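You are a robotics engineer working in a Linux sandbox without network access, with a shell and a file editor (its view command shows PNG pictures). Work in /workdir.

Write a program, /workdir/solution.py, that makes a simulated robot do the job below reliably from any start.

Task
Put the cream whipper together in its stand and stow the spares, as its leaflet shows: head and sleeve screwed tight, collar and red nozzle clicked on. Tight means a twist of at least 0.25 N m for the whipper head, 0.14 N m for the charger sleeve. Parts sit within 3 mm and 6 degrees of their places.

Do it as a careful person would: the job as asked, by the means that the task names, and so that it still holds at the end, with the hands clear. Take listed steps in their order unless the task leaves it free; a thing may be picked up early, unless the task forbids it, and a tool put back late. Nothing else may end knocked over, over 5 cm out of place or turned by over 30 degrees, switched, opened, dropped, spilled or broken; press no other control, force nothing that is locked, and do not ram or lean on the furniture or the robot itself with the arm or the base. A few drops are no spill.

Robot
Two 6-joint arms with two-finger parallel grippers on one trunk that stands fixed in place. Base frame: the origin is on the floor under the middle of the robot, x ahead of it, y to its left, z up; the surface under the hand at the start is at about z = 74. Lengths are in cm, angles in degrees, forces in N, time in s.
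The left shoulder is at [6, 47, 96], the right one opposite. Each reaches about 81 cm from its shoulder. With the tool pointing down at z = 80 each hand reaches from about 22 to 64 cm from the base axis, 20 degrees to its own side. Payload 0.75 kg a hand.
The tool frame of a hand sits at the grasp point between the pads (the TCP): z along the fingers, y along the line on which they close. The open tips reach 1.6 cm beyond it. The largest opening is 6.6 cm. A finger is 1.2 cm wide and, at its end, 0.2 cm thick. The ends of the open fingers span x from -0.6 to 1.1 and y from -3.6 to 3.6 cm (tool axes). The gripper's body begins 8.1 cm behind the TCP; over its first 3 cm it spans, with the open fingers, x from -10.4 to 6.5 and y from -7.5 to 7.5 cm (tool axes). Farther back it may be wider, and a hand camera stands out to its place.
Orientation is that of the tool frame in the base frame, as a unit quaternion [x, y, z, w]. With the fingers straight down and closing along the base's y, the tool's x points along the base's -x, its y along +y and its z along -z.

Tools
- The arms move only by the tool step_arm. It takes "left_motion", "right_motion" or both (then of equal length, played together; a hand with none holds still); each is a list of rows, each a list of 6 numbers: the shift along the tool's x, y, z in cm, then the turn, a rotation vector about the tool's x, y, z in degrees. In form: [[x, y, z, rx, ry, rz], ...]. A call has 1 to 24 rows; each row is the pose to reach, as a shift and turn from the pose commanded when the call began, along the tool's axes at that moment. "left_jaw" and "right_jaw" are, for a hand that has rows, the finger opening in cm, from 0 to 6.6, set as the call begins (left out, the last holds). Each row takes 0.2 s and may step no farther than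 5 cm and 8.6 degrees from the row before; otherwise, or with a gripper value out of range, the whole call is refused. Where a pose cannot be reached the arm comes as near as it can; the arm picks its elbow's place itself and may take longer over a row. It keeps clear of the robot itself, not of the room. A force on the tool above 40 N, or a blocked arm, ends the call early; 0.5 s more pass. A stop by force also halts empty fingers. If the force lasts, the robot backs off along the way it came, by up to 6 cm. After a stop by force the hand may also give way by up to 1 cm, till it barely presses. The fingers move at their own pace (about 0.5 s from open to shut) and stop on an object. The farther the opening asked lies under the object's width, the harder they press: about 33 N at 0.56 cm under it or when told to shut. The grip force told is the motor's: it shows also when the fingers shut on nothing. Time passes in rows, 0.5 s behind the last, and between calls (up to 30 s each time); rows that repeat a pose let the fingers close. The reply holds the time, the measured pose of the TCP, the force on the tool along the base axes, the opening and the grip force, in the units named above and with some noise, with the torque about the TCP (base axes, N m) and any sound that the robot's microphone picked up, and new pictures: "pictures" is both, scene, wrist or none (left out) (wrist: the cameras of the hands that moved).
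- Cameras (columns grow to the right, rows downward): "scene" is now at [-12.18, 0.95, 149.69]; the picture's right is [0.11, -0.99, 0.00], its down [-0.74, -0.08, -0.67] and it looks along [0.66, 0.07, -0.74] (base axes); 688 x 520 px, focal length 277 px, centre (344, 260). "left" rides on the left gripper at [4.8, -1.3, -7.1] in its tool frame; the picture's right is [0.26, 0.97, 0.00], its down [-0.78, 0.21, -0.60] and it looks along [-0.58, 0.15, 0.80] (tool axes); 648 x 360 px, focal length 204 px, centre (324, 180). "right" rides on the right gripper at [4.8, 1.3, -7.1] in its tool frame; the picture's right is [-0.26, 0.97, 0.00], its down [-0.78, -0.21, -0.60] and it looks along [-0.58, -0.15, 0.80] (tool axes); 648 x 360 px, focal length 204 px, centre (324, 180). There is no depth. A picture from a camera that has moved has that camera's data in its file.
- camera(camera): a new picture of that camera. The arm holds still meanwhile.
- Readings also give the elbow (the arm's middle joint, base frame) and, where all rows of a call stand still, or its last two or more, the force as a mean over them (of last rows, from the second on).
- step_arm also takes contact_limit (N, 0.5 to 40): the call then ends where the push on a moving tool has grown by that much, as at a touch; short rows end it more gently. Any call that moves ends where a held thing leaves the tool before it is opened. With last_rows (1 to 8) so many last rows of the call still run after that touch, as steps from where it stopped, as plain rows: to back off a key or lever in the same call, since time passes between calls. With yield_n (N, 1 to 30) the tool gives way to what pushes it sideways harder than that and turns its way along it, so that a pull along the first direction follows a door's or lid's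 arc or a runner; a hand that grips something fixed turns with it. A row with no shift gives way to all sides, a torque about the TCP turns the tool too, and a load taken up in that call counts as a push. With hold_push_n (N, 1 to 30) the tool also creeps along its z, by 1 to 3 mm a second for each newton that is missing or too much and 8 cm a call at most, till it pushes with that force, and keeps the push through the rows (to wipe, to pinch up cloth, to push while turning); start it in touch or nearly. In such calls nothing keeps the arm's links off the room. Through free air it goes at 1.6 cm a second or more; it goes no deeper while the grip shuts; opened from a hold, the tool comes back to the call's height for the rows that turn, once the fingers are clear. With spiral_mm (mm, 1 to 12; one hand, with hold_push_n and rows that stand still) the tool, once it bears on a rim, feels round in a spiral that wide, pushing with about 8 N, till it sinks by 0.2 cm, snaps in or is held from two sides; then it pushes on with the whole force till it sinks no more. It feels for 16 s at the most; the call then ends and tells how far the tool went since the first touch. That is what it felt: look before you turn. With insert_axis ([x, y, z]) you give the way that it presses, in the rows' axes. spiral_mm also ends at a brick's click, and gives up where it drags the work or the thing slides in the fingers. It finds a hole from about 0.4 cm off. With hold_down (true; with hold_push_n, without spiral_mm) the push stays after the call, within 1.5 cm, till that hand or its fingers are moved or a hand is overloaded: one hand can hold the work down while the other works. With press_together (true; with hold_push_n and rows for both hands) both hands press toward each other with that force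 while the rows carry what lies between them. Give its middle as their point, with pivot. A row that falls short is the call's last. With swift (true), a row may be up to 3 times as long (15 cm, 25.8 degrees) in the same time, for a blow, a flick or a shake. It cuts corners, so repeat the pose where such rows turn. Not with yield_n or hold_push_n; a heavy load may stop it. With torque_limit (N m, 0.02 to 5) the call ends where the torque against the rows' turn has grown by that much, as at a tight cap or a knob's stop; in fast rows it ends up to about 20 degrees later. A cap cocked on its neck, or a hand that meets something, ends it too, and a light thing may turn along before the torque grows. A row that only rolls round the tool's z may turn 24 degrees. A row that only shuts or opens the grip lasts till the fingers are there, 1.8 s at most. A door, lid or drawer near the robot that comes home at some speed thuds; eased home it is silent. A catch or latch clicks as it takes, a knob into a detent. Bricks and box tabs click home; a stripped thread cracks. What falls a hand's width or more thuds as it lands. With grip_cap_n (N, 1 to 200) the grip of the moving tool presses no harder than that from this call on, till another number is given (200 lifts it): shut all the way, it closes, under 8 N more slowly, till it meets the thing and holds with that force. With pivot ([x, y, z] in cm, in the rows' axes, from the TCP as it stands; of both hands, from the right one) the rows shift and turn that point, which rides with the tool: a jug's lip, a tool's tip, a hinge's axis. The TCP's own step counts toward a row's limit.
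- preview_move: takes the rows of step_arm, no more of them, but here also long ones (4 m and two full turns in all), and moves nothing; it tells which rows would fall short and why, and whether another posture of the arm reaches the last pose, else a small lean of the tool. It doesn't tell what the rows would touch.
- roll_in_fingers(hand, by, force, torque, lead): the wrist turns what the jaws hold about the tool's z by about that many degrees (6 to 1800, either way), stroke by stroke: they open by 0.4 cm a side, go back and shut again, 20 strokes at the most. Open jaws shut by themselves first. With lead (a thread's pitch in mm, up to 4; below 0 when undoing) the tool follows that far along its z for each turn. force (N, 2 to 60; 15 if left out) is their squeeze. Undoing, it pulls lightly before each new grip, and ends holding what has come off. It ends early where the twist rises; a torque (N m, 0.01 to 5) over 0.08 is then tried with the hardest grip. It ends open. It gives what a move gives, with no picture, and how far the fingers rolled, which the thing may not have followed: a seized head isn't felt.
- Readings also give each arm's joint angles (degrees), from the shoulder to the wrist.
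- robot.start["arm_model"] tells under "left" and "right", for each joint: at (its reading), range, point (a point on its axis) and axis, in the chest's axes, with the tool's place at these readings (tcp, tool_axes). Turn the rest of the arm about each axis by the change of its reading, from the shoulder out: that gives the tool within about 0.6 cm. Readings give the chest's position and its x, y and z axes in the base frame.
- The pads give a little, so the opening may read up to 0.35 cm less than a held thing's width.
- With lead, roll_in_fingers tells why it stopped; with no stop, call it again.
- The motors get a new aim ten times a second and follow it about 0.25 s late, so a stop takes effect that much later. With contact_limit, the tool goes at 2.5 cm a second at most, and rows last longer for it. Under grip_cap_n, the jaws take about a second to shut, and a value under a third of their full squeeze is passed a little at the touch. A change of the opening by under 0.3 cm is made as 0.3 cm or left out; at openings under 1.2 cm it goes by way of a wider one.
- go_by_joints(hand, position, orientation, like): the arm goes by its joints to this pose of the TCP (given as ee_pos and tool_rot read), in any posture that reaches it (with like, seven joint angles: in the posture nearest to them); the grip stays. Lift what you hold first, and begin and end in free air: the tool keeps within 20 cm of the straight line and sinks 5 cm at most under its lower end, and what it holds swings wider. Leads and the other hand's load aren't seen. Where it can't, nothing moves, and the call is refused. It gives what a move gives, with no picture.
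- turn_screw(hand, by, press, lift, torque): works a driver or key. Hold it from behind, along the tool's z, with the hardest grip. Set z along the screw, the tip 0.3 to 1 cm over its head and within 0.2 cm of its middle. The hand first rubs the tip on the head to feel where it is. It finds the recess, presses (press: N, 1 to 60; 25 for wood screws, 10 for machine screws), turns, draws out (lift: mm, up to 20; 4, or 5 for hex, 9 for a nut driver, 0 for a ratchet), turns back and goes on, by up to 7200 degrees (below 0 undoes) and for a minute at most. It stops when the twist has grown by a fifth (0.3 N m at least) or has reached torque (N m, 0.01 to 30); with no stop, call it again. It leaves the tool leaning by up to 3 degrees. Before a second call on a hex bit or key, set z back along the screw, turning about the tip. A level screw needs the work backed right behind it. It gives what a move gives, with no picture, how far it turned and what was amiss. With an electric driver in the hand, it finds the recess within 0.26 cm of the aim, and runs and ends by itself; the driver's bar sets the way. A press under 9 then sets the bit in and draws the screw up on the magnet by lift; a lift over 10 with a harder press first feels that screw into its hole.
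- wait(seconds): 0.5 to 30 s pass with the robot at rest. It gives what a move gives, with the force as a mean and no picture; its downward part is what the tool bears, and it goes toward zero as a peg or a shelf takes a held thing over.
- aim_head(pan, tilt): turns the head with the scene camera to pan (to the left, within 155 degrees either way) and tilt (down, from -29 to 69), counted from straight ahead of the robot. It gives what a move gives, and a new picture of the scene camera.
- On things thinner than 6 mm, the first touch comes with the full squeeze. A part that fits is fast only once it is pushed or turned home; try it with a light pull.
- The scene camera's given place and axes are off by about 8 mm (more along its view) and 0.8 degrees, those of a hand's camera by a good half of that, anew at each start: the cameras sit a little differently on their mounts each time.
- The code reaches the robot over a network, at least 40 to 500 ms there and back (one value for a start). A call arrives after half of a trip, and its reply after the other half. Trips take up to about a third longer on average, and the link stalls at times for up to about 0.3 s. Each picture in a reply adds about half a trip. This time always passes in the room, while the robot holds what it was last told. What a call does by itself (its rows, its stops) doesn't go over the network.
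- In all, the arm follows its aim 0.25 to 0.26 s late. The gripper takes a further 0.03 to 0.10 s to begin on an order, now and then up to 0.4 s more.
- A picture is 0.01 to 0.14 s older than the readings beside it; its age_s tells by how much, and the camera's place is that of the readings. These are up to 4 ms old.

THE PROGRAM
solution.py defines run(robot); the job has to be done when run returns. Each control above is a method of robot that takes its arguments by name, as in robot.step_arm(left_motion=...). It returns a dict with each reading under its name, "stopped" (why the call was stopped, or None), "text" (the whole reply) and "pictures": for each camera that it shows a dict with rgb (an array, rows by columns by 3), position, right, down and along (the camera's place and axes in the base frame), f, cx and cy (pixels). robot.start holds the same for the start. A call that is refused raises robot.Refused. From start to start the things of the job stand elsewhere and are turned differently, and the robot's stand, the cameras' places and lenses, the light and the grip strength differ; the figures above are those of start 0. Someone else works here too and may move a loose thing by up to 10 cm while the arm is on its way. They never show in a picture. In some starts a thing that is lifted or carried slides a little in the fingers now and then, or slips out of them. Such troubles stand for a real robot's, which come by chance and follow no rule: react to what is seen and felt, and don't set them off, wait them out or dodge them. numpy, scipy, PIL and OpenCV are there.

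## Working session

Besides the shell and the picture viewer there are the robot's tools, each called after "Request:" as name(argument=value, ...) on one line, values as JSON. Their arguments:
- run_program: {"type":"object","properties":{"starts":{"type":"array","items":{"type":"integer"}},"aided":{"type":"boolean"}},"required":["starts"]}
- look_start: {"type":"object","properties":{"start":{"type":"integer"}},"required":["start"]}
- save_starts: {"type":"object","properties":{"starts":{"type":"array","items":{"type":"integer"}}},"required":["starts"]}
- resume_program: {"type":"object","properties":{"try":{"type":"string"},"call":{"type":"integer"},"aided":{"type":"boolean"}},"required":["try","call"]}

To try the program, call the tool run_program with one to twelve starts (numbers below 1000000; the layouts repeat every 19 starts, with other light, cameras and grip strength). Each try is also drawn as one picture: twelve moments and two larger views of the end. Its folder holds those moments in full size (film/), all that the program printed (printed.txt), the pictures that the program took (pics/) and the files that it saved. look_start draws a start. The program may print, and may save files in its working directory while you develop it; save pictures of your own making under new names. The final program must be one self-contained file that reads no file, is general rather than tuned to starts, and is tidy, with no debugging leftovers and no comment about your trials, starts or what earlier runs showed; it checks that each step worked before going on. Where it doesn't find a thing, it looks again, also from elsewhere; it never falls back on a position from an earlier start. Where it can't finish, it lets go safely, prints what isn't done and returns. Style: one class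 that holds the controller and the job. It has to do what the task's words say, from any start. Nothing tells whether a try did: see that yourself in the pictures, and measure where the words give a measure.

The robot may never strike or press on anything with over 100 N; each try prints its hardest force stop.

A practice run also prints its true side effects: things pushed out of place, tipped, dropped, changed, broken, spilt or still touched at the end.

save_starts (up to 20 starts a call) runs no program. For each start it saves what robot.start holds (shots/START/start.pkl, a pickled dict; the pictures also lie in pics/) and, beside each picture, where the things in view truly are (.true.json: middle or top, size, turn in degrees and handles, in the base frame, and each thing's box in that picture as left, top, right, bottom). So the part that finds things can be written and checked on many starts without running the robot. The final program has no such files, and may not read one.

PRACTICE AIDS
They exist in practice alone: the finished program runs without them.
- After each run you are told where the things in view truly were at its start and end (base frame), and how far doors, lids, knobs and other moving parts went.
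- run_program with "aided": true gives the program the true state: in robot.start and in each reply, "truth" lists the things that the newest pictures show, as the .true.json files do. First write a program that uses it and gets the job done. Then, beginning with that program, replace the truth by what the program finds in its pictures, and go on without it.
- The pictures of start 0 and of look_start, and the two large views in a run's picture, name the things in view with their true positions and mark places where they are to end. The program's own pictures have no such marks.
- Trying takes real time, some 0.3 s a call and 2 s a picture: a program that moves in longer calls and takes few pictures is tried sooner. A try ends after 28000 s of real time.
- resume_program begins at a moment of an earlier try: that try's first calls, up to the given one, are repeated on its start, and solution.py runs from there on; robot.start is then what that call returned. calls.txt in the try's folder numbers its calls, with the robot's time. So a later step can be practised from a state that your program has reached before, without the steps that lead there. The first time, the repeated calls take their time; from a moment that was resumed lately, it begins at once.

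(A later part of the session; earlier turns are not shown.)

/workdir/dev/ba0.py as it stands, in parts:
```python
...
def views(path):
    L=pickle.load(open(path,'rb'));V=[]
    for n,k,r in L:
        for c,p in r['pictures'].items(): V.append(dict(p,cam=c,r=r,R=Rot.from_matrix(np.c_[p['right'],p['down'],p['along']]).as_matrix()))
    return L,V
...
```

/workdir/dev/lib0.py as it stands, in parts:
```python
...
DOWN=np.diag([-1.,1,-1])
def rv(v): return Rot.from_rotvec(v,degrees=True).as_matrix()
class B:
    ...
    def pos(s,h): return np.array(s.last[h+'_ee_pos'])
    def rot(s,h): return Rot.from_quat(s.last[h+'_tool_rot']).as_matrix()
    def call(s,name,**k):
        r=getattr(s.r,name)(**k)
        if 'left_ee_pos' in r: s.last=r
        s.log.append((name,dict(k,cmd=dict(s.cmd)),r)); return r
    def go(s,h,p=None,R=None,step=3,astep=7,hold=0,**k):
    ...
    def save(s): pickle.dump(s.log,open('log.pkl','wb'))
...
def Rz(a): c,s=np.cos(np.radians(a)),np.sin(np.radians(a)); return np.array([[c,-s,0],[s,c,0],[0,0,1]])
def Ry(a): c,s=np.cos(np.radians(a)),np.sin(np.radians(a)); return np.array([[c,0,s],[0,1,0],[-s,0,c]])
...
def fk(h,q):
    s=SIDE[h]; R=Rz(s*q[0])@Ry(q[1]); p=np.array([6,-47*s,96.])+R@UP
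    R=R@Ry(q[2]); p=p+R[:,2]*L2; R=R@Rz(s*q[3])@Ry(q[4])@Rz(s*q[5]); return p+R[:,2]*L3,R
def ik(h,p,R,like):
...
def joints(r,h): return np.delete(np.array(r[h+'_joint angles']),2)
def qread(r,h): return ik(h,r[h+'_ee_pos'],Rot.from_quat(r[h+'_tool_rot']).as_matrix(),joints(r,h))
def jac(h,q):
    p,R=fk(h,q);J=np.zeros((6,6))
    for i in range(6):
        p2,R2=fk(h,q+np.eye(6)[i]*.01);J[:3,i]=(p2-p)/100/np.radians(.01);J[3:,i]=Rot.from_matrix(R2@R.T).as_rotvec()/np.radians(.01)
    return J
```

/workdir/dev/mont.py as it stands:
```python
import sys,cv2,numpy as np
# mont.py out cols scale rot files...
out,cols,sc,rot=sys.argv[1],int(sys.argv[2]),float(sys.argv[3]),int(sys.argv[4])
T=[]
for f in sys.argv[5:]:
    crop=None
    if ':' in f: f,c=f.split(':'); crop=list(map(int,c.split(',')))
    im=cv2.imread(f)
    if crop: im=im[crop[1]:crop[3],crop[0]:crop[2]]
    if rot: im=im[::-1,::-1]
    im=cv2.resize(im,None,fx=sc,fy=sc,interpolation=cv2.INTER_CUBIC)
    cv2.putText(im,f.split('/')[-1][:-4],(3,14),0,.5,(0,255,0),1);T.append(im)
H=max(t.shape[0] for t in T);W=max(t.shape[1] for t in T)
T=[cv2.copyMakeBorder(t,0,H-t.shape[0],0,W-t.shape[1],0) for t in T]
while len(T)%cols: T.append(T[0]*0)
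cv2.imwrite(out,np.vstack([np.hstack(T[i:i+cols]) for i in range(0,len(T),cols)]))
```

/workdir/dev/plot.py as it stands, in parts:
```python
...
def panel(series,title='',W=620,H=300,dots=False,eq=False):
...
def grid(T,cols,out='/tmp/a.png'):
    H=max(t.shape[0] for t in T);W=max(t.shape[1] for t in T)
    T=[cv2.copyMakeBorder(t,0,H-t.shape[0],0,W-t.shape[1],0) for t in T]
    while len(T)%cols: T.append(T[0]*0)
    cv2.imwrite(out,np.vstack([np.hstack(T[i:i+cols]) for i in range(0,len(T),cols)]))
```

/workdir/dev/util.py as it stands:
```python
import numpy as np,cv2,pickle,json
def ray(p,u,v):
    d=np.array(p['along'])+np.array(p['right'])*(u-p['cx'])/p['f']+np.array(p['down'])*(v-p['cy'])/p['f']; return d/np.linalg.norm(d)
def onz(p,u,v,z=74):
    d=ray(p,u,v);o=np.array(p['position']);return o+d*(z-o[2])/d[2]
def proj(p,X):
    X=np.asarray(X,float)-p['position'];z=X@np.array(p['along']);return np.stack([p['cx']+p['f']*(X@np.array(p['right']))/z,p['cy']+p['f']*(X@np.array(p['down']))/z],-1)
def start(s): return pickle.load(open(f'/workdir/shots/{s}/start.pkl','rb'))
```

View /tmp/a.png

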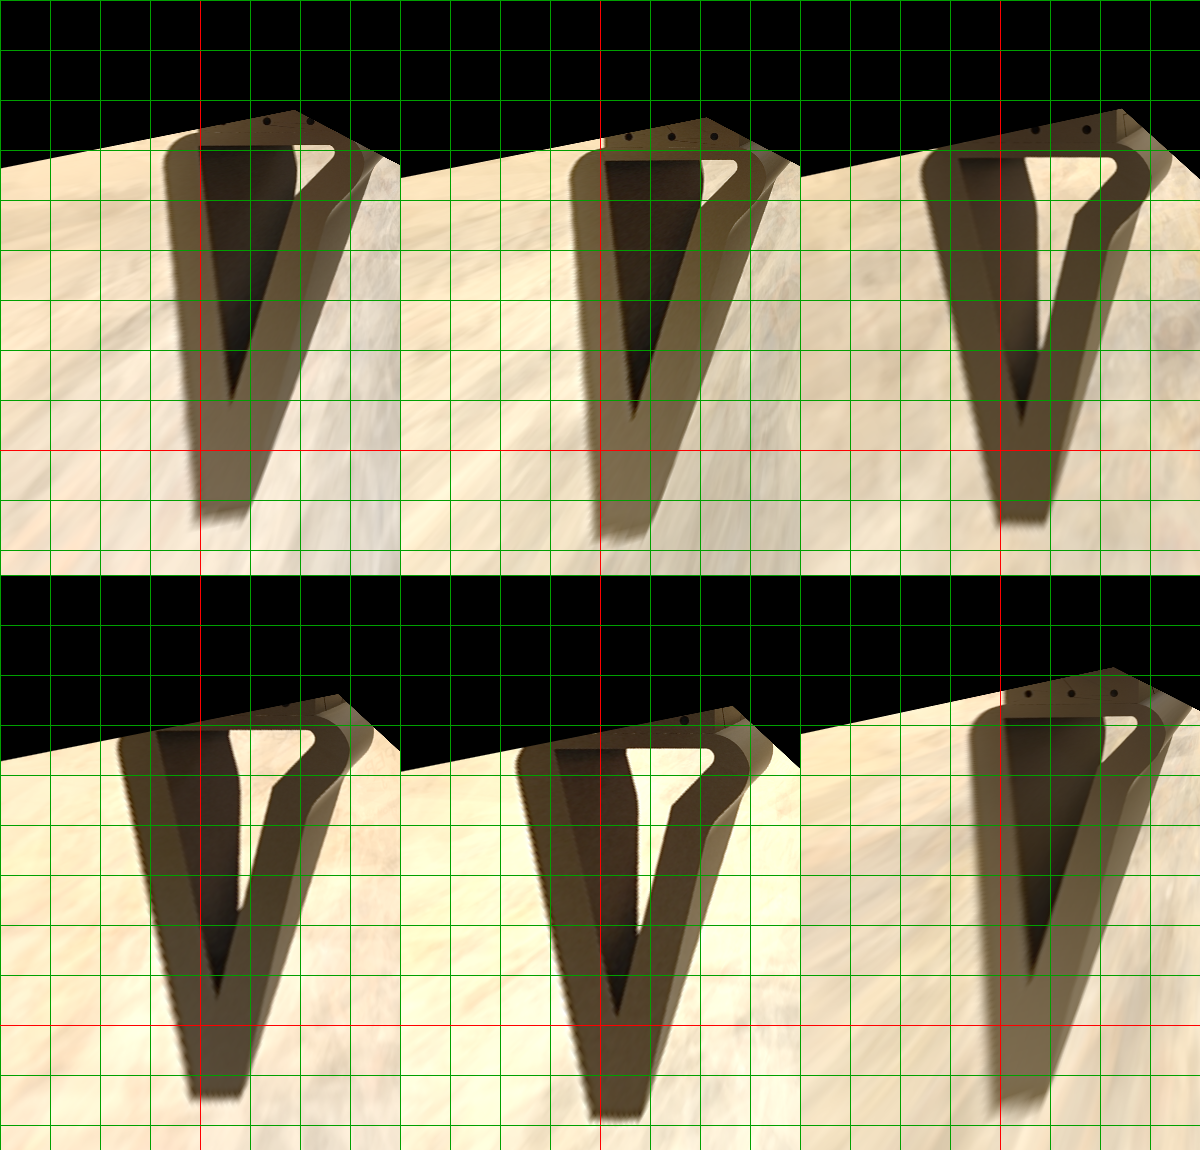

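```bash
cd /workdir; python3 - <<'E'
import sys;sys.path.insert(0,'dev')
from lib0 import *;from plot import *
np.set_printoptions(precision=2,suppress=True,linewidth=200,floatmode='fixed',sign=' ')
T=[]
for f in (1,2,10):
  L=pickle.load(open(f'/workdir/runs/006_start{f}/log.pkl','rb'))
  for h in('left','right'):
    p=np.array(L[0][2][h+'_ee_pos']);R=Rot.from_matrix(np.array(L[0][2]['arm_model'][h]['tool_axes']).T).as_matrix();QC=[];Q=[];G=[];D=[]
    for n,k,r in L[1:]:
        if n!='step_arm' or h+'_motion' not in k: continue
        rows=np.array(k[h+'_motion']);row=rows[-1];pp,RR=p+R@row[:3]*.9,R@rv(row[3:]*.9);p=p+R@row[:3];R=R@rv(row[3:])
        q=qread(r,h);Q.append(q);QC.append(ik(h,p,R,q));G.append(-jac(h,q)[2]);D.append(QC[-1]-ik(h,pp,RR,q))
    E=np.array(QC)-Q;G=np.array(G);D=np.array(D);o=[]
    for i in range(6):
        m=np.abs(D[:,i])>.15;A=np.c_[np.sign(D[m,i]),np.ones(m.sum()),G[m,i]];c=np.linalg.lstsq(A,E[m,i],rcond=1e-3)[0];o.append(np.r_[c,np.std(E[m,i]-A@c)])
        if f==2: T.append(panel([(D[:,i],E[:,i])],f'{h} j{i+1} lag vs speed',dots=True,W=500,H=220))
    o=np.array(o).T;print(f,h,'db',o[0],'c',o[1],'g',o[2][1:5],'sd',o[3])
grid(T,3)
E
```

```text
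1 left db [ 0.15  0.65  0.39  0.14  0.21  0.42] c [ 0.06  1.35  1.02 -0.20 -0.13  0.05] g [-3.57 -3.15  2.43 -0.20] sd [ 0.20  0.25  0.42  0.31  0.35  0.29]
1 right db [ 0.28  0.67  0.44  0.21  0.15  0.51] c [-0.03  1.78 -0.65  0.10  0.20 -0.02] g [-4.00  1.67  2.94 -5.35] sd [ 0.21  0.20  0.33  0.27  0.28  0.29]
2 left db [ 0.16  0.70  0.40  0.14  0.21  0.38] c [ 0.16  1.27 -0.16 -0.48  0.04  0.24] g [-3.23  0.04  3.06 -3.34] sd [ 0.26  0.20  0.34  0.34  0.25  0.33]
2 right db [ 0.26  0.69  0.44  0.19  0.15  0.49] c [ 0.04  1.32  1.04 -0.11 -0.06  0.06] g [-3.50 -2.93  1.35 -2.42] sd [ 0.19  0.20  0.34  0.24  0.28  0.22]
10 left db [ 0.18  0.69  0.46  0.13  0.16  0.40] c [ 0.08  1.48  1.02 -0.20 -0.10  0.12] g [-3.86 -3.21  2.82 -0.56] sd [ 0.22  0.26  0.43  0.32  0.33  0.29]
10 right db [ 0.24  0.71  0.50  0.22  0.11  0.47] c [ 0.12  1.67  0.46 -0.18  0.07  0.16] g [-3.66 -1.99  2.12 -2.05] sd [ 0.23  0.23  0.37  0.24  0.25  0.28]
```

View /tmp/a.png

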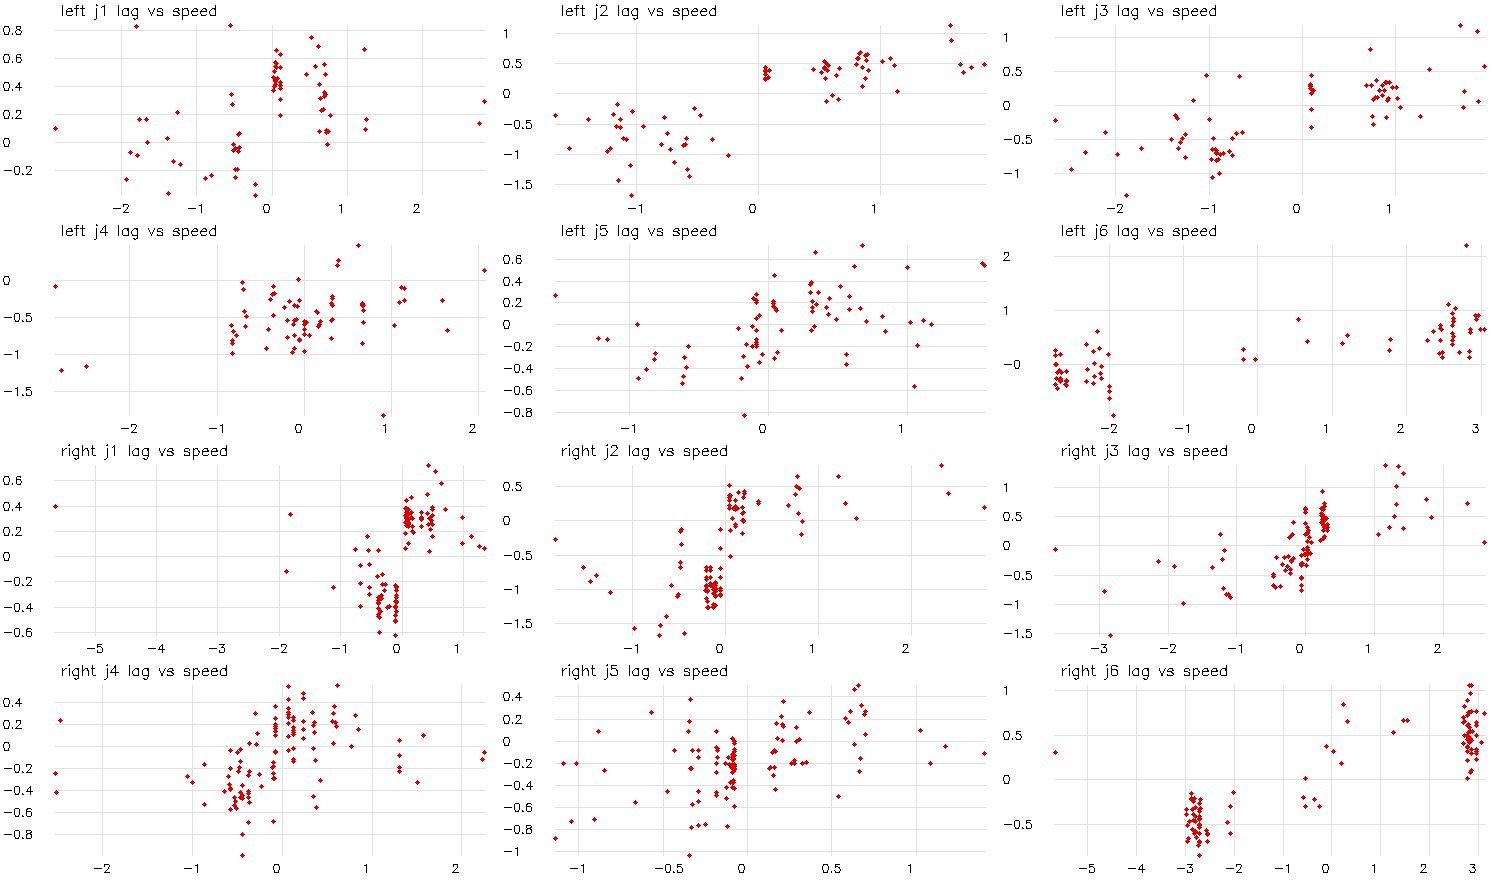

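```bash
cd /workdir; cat dev/lib0.py - > solution.py <<'E'
def jgo(b,h,t,**k):
    t=np.array(t,float);q=ik(h,*b.cmd[h],joints(b.last,h));m=int(np.abs(t-q).max()/20)+1
    for i in range(m):
        r=b.go(h,*fk(h,q+(t-q)*(i+1)/m),step=4.5,astep=8,**(k if i==m-1 else {}))
        if 'short' in r['text']: print(r['text']); b.save(); raise SystemExit
def run(robot):
    b=B(robot); b.cmd={h:(b.pos(h),b.rot(h)) for h in('left','right')}
    for h,s in(('left',1),('right',-1)):
        jgo(b,h,[10,-25,110,0,25,0])
        for j in (6.6,5.5,4.5,3.5,2.5,1.5,0,6.6):
            b.go(h,hold=2,jaw=j,pictures='wrist'); print(b.last[h+'_opening'],b.last[h+'_grasp_force'])
    if abs(robot.start['left_ee_pos'][0]-37.46)<.02:
        jgo(b,'left',ik('left',[38,17,100],Rz(-90)@Ry(-70)@DOWN,[0,0,90,-90,60,90]))
        for yaw in (0,45,90,135,180):
            jgo(b,'right',ik('right',[38,-12,96],Rz(yaw)@DOWN,joints(b.last,'right')))
            b.call('camera',camera='left')
    b.save()
E
```

```text
(no output)
```

Request:
run_program(starts=[1,2,10], aided=true)

```text
start 1: the program ran to its end; ended at 42 s after 24 calls; force stops 0; side effects: none; picture: runs/007_start1/film.png
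truly, at the start (base frame, cm): whipper stand middle [50.0, 1.5, 76.3], turned -88.0 degrees; whipper flask middle [36.7, 13.1, 79.7], turned -156.0 degrees; neck seal middle [57.1, 32.2, 74.5], turned 169.0 degrees; valve pin middle [37.5, -7.9, 74.8], turned -145.0 degrees; white nozzle middle [42.1, 23.7, 75.1], turned -76.0 degrees; blue nozzle middle [35.0, 3.9, 75.1], turned 137.0 degrees; cream charger middle [36.3, -12.8, 77.2], turned -53.0 degrees; cream charger middle [52.0, -15.6, 77.2], turned 58.0 degrees; cream charger middle [41.7, -29.3, 77.2], turned 159.0 degrees; cream charger middle [30.3, -9.4, 77.2], turned 18.0 degrees; whipper head middle [32.9, 23.5, 76.6], turned 10.0 degrees; valve collar middle [41.1, 28.4, 75.0], turned 26.0 degrees; red nozzle middle [51.3, 19.8, 74.8], turned 93.0 degrees; charger sleeve middle [37.9, -2.3, 75.5], turned 39.0 degrees; charger block middle [44.0, -22.0, 76.0], turned -90.0 degrees; cacao liqueur bottle middle [44.0, -36.0, 82.0], turned -90.0 degrees
truly, at the end (base frame, cm): whipper stand middle [50.0, 1.5, 76.3], turned -88.0 degrees; whipper flask middle [36.7, 13.1, 79.7], turned -156.0 degrees; neck seal middle [57.1, 32.2, 74.5], turned 169.0 degrees; white nozzle middle [42.1, 23.7, 75.1], turned -76.0 degrees; blue nozzle middle [35.0, 3.9, 75.1], turned 137.0 degrees; cream charger middle [36.3, -12.8, 77.2], turned -53.0 degrees; cream charger middle [52.0, -15.6, 77.2], turned 58.0 degrees; cream charger middle [41.7, -29.3, 77.2], turned 159.0 degrees; cream charger middle [30.3, -9.4, 77.2], turned 18.0 degrees; whipper head middle [32.9, 23.5, 76.6], turned 10.0 degrees; valve collar middle [41.1, 28.4, 75.0], turned 26.0 degrees; red nozzle middle [51.3, 19.8, 74.8], turned 93.0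 degrees; charger sleeve middle [37.9, -2.3, 75.5], turned 39.0 degrees; blue curacao bottle middle [44.0, -44.5, 82.0], turned -90.0 degrees; cacao liqueur bottle middle [44.0, -36.0, 82.0], turned -90.0 degrees; banana liqueur bottle middle [53.0, -44.5, 82.0], turned -90.0 degrees
6.6 0.1
5.5 0.0
4.5 0.1
3.5 0.1
2.5 0.1
1.5 0.0
0.0 26.1
6.6 0.2
6.6 0.0
5.5 0.1
4.5 0.1
3.5 0.0
2.5 0.1
1.5 0.0
0.0 25.2
6.59 0.2
t: 41.5
left_ee_pos: [51.55, 37.01, 120.62]
left_tool_rot: [0.143, 0.739, -0.016, 0.658]
left_force: [0.4, -0.2, 3.2]
left_ft_torque: [0.07, 0.15, -0.01]
left_opening: 6.6
left_grasp_force: 0.1
left_joint angles: [12.4, -16.9, 0.0, 112.9, -4.4, 1.6, -5.1]
left_elbow: [3.09, 47.61, 126.39]
left hand out of reach, approached as far as the arm can: row 1 (row 1: the arm can't take that pose from this posture; short by 0.8 cm and 2.0 degrees)
right_ee_pos: [46.62, -39.99, 121.14]
right_tool_rot: [-0.069, 0.818, 0.058, 0.569]
right_force: [4.2, 2.9, 2.7]
right_ft_torque: [-0.01, 0.13, -0.04]
right_opening: 6.59
right_grasp_force: 0.0
right_joint angles: [9.1, -25.3, 0.0, 110.7, 3.6, 24.9, -2.9]
right_elbow: [-1.3, -48.2, 125.67]
left joints allow a turn about the tool's z of: [190.0, -260.0]
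chest position: [-0.0, -0.01, 96.01]
chest axes: [[1.0, 0.0, 0.0], [0.0, 1.0, 0.0], [0.0, 0.0, 1.0]]
head pan, tilt: [-0.2, 54.6]

start 2: the program ran to its end; ended at 36 s after 24 calls; force stops 0; side effects: none; picture: runs/007_start2/film.png
truly, at the start (base frame, cm): whipper stand middle [47.6, 2.2, 76.3], turned -91.0 degrees; whipper flask middle [43.6, 18.4, 79.7], turned 176.0 degrees; neck seal middle [31.8, 11.8, 74.5], turned 49.0 degrees; valve pin middle [37.5, -16.5, 74.8], turned -154.0 degrees; white nozzle middle [44.1, -33.9, 75.1], turned 94.0 degrees; blue nozzle middle [45.5, -17.3, 75.1], turned -20.0 degrees; cream charger middle [34.4, -9.8, 77.2], turned 21.0 degrees; cream charger middle [30.0, -15.6, 77.2], turned 41.0 degrees; cream charger middle [29.0, -2.6, 77.2], turned 144.0 degrees; cream charger middle [37.2, -33.0, 77.2], turned 159.0 degrees; whipper head middle [52.5, 29.5, 76.6], turned 139.0 degrees; valve collar middle [44.1, 29.4, 75.0], turned -165.0 degrees; red nozzle middle [25.8, 24.2, 74.8], turned -109.0 degrees; charger sleeve middle [36.9, -1.6, 75.5], turned 160.0 degrees; charger block middle [39.0, -27.0, 76.0], turned -90.0 degrees; cacao liqueur bottle middle [39.0, -41.0, 82.0], turned -90.0 degrees
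truly, at the end (base frame, cm): whipper stand middle [47.6, 2.2, 76.3], turned -91.0 degrees; whipper flask middle [43.6, 18.4, 79.7], turned 176.0 degrees; neck seal middle [31.8, 11.8, 74.5], turned 49.0 degrees; white nozzle middle [44.1, -33.9, 75.1], turned 94.0 degrees; cream charger middle [34.4, -9.8, 77.2], turned 21.0 degrees; cream charger middle [30.0, -15.6, 77.2], turned 41.0 degrees; cream charger middle [29.0, -2.6, 77.2], turned 144.0 degrees; cream charger middle [37.2, -33.0, 77.2], turned 159.0 degrees; whipper head middle [52.5, 29.5, 76.6], turned 139.0 degrees; valve collar middle [44.1, 29.4, 75.0], turned -165.0 degrees; red nozzle middle [25.8, 24.2, 74.8], turned -109.0 degrees; charger sleeve middle [36.9, -1.6, 75.5], turned 160.0 degrees; white rum bottle middle [48.0, -41.0, 82.0], turned -90.0 degrees; cacao liqueur bottle middle [39.0, -41.0, 82.0], turned -90.0 degrees; banana liqueur bottle middle [48.0, -49.5, 82.0], turned -90.0 degrees; blue curacao bottle middle [39.0, -49.5, 82.0], turned -90.0 degrees
6.61 0.0
5.51 0.1
4.48 0.0
3.5 0.1
2.51 0.1
1.48 0.0
0.0 25.7
6.57 0.0
6.61 0.1
5.51 0.0
4.48 0.1
3.5 0.1
2.51 0.1
1.48 0.1
0.0 25.8
6.61 0.0

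start 10: the program ran to its end; ended at 32 s after 23 calls; force stops 0; side effects: none; picture: runs/007_start10/film.png
truly, at the start (base frame, cm): whipper stand middle [50.0, 15.5, 76.3], turned -90.0 degrees; whipper flask middle [49.3, 36.3, 79.7], turned 116.0 degrees; neck seal middle [38.4, 16.2, 74.5], turned 72.0 degrees; valve pin middle [57.6, 14.5, 74.8], turned -3.0 degrees; white nozzle middle [37.3, -6.1, 75.1], turned 140.0 degrees; blue nozzle middle [41.6, 6.4, 75.1], turned 67.0 degrees; cream charger middle [50.8, -4.7, 77.2], turned -140.0 degrees; cream charger middle [42.5, 0.5, 77.2], turned -147.0 degrees; cream charger middle [50.8, -19.2, 77.2], turned -59.0 degrees; cream charger middle [36.5, -0.5, 77.2], turned 160.0 degrees; whipper head middle [53.0, 47.2, 76.6], turned 127.0 degrees; valve collar middle [41.2, 38.6, 75.0], turned -158.0 degrees; red nozzle middle [45.6, -3.6, 74.8], turned -18.0 degrees; charger sleeve middle [30.4, 0.3, 75.5], turned 53.0 degrees; charger block middle [44.0, -12.0, 76.0], turned -90.0 degrees; cacao liqueur bottle middle [44.0, -26.0, 82.0], turned -90.0 degrees
truly, at the end (base frame, cm): whipper stand middle [50.0, 15.5, 76.3], turned -90.0 degrees; whipper flask middle [49.3, 36.3, 79.7], turned 116.0 degrees; neck seal middle [38.4, 16.2, 74.5], turned 72.0 degrees; white nozzle middle [37.3, -6.1, 75.1], turned 140.0 degrees; blue nozzle middle [41.6, 6.4, 75.1], turned 67.0 degrees; cream charger middle [50.8, -4.7, 77.2], turned -140.0 degrees; cream charger middle [42.5, 0.5, 77.2], turned -147.0 degrees; cream charger middle [50.8, -19.2, 77.2], turned -59.0 degrees; cream charger middle [36.5, -0.5, 77.2], turned 160.0 degrees; whipper head middle [53.0, 47.2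, 76.6], turned 127.0 degrees; valve collar middle [41.2, 38.6, 75.0], turned -158.0 degrees; red nozzle middle [45.6, -3.6, 74.8], turned -18.0 degrees; charger sleeve middle [30.4, 0.3, 75.5], turned 53.0 degrees; blue curacao bottle middle [44.0, -34.5, 82.0], turned -90.0 degrees; banana liqueur bottle middle [53.0, -34.5, 82.0], turned -90.0 degrees; cacao liqueur bottle middle [44.0, -26.0, 82.0], turned -90.0 degrees
6.61 0.0
5.49 0.0
4.51 0.1
3.5 0.0
2.48 0.1
1.5 0.1
0.0 22.6
6.61 0.1
6.61 0.0
5.49 0.0
4.51 0.1
3.5 0.1
2.48 0.1
1.5 0.1
0.0 22.7
6.58 0.0
```

```bash
cd /workdir/runs/007_start1/pics; python3 /workdir/dev/mont.py /tmp/a.png 3 1 1 $(ls *left.png | sed -n '2p;4p;6p;8p;10,14p')
```

```text
(no output)
```

View /tmp/a.png

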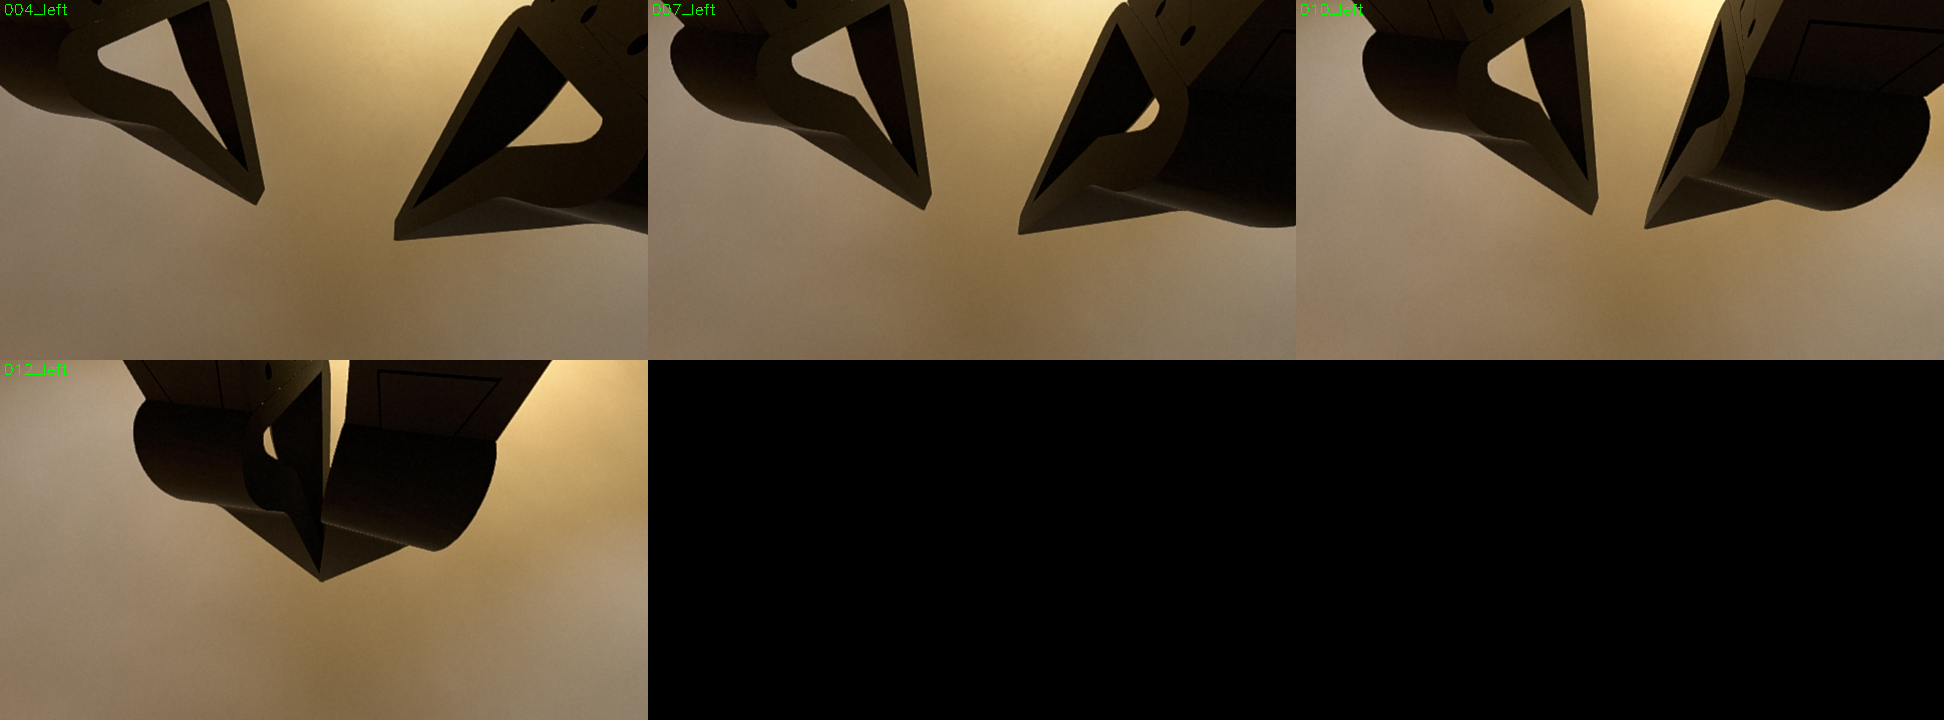

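```bash
cd /workdir; cat > dev/finger.py <<'E'
import sys;sys.path.insert(0,'/workdir/dev')
from ba0 import *
from scipy.optimize import least_squares
from scipy.ndimage import map_coordinates
MOUNT={'left':(np.array([4.842,-1.303,-7.035]),rv([-31.177,-23.977,72.423])),'right':(np.array([4.825,1.377,-7.204]),rv([-25.676,-33.356,100.78]))}
M={(1,'left'):[-.03,.11,-.25,0,-.33,0],(1,'right'):[.5,-.12,-.25,0,0,0],(2,'left'):[-.01,.41,-.13,-.73,.07,0],(2,'right'):[.27,.19,.15,-.14,-.24,0],(10,'left'):[-.05,-.08,-.05,.14,-.38,0],(10,'right'):[-.17,.2,-.38,-.03,.44,0]}
keys=list(M);I=[]
for k,(s,h) in enumerate(keys):
    L,V=views(f'/workdir/runs/007_start{s}/log.pkl')
    for v in [v for v in V[3:] if v['cam']==h][:6]: I.append((k,h,round(v['r'][h+'_opening'],1),cv2.GaussianBlur(v['rgb'].mean(2),(0,0),.7),v['rgb']))
# a,b, xa0,xa1, ztip, xb0,yb0,xb1,yb1, zh, d0,d1, n0,n1
g0=np.array([.05,.105,-.2,-2.7,1.55,.95,.25,2.2,1.6,-5.65,2.0,1.0,.7,.3])
def segs(g):
    P=lambda x,z:[x,g[0]+g[1]*(1.55-z),z]
    return [(P(g[2],1.2),P(g[3],-4.8),1,14),(P(.7,g[4]),P(.1,g[4]),1,3),([g[7],g[8],-2.8],[g[5],g[6],1.2],1,12),(P(.9,g[9]),P(1.5,g[9]),-1,5),(P(g[10],-5.15),P(g[11],-4.5),-1,5)]
def pts(g,m,h,o):
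    p=MOUNT[h][0]+m[:3];R=rv(m[3:])@MOUNT[h][1];U=[];N=[]
    for sg in(-1,1):
        for a,b,pol,n in segs(g):
            X=(np.linspace(a,b,n)+[0,o/2,0])*[1,sg,1];Y=(X-p)@R;u=Y[:,:2]/Y[:,2:]*204.5+[323.5,179.5];t=u[-1]-u[0];t/=np.linalg.norm(t)
            U.append(u);N.append(np.tile(np.array([-t[1],t[0]])*sg*pol,(n,1)))
    return np.vstack(U),np.vstack(N)
x=np.r_[g0,np.array(list(M.values())).ravel()];x0=x.copy();ng=len(g0)
for it,rng in enumerate([14,10,6,3,3] if len(sys.argv)<2 else []):
    O=[]
    for k,h,o,im,_ in I:
        U,N=pts(x[:ng],x[ng+6*k:ng+6*k+6],h,o);t=np.arange(-rng-2,rng+2.01,.25);S=U[:,None]+N[:,None]*t[:,None]
        v=map_coordinates(im,[S[...,1],S[...,0]],order=3,mode='nearest');d=v[:,8:]-v[:,:-8];j=d[:,4:-4].argmax(1)+4;a=np.arange(len(j))
        off=t[j+4]+.25*.5*(d[a,j-1]-d[a,j+1])/(d[a,j-1]-2*d[a,j]+d[a,j+1]-1e-9);ok=(d[a,j]>20)&(U>3).all(1)&(U<[644,356]).all(1)&(np.abs(off)<rng)
        O.append((U+N*off[:,None],N,ok))
    def res(x):
        r=[((pts(x[:ng],x[ng+6*k:ng+6*k+6],h,o)[0]-E)*N).sum(1)[ok]/.5 for (k,h,o,_,_),(E,N,ok) in zip(I,O)]
        pr=[]
        for k,(s,h) in enumerate(keys):
            m=x[ng+6*k:ng+6*k+6];pr.append(np.r_[(Rz(-m[5])@(MOUNT[h][0]+m[:3])-MOUNT[h][0]-M[s,h][:3])/[.02,.02,.1],(m[3:5]-M[s,h][3:5])/.03,m[5]/.5])
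        return np.r_[np.concatenate(r),np.concatenate(pr),(x-x0)[:ng]/1]
    s=least_squares(res,x,loss='soft_l1',max_nfev=6);x=s.x;print(np.median(np.abs(s.fun))*.5,len(s.fun))
np.set_printoptions(precision=3);print(x[:ng]);print(x[ng:].reshape(-1,6));print([(np.round(a,3).tolist(),np.round(b,3).tolist()) for a,b,_,_ in segs(x[:ng])])
T=[]
for k,h,o,im,rgb in I[:1]+I[3:4]+I[6:7]+I[30:31]:
    U,N=pts(x[:ng],x[ng+6*k:ng+6*k+6],h,o);c=cv2.resize(rgb[...,::-1],None,fx=1.5,fy=1.5)
    for u,n in zip(U,N): u=(u+.5)*1.5;cv2.circle(c,u.astype(int),1,(0,255,0),-1);cv2.line(c,u.astype(int),(u+n*6).astype(int),(0,0,255))
    T.append(c[130:])
grid(T,2)
E
time python3 dev/finger.py
```

```text
0.5592390008682855 2560
0.22193809395221617 2585
0.185045896669798 2588
0.09903375404757342 2583
0.10134458347354236 2589
[-0.011  0.101 -0.238 -2.415  1.487  0.892  0.326  1.700  2.085 -5.662  1.737  1.116  0.700  0.300]
[[-0.010  0.111 -0.218 -0.006 -0.309 -0.223]
 [ 0.478 -0.158 -0.116 -0.004 -0.013 -0.515]
 [-0.002  0.452 -0.149 -0.745  0.086  0.503]
 [ 0.262  0.201  0.188 -0.034 -0.251  0.071]
 [-0.028 -0.055 -0.400  0.153 -0.399 -0.051]
 [-0.177  0.230 -0.438  0.105  0.439 -0.159]]
[([-0.238, 0.024, 1.2], [-2.415, 0.63, -4.8]), ([0.7, -0.005, 1.487], [0.1, -0.005, 1.487]), ([1.7, 2.085, -2.8], [0.892, 0.326, 1.2]), ([0.9, 0.717, -5.662], [1.5, 0.717, -5.662]), ([1.737, 0.666, -5.15], [1.116, 0.6, -4.5])]
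real	0m12.279s
user	0m13.994s
sys	0m0.168s
```

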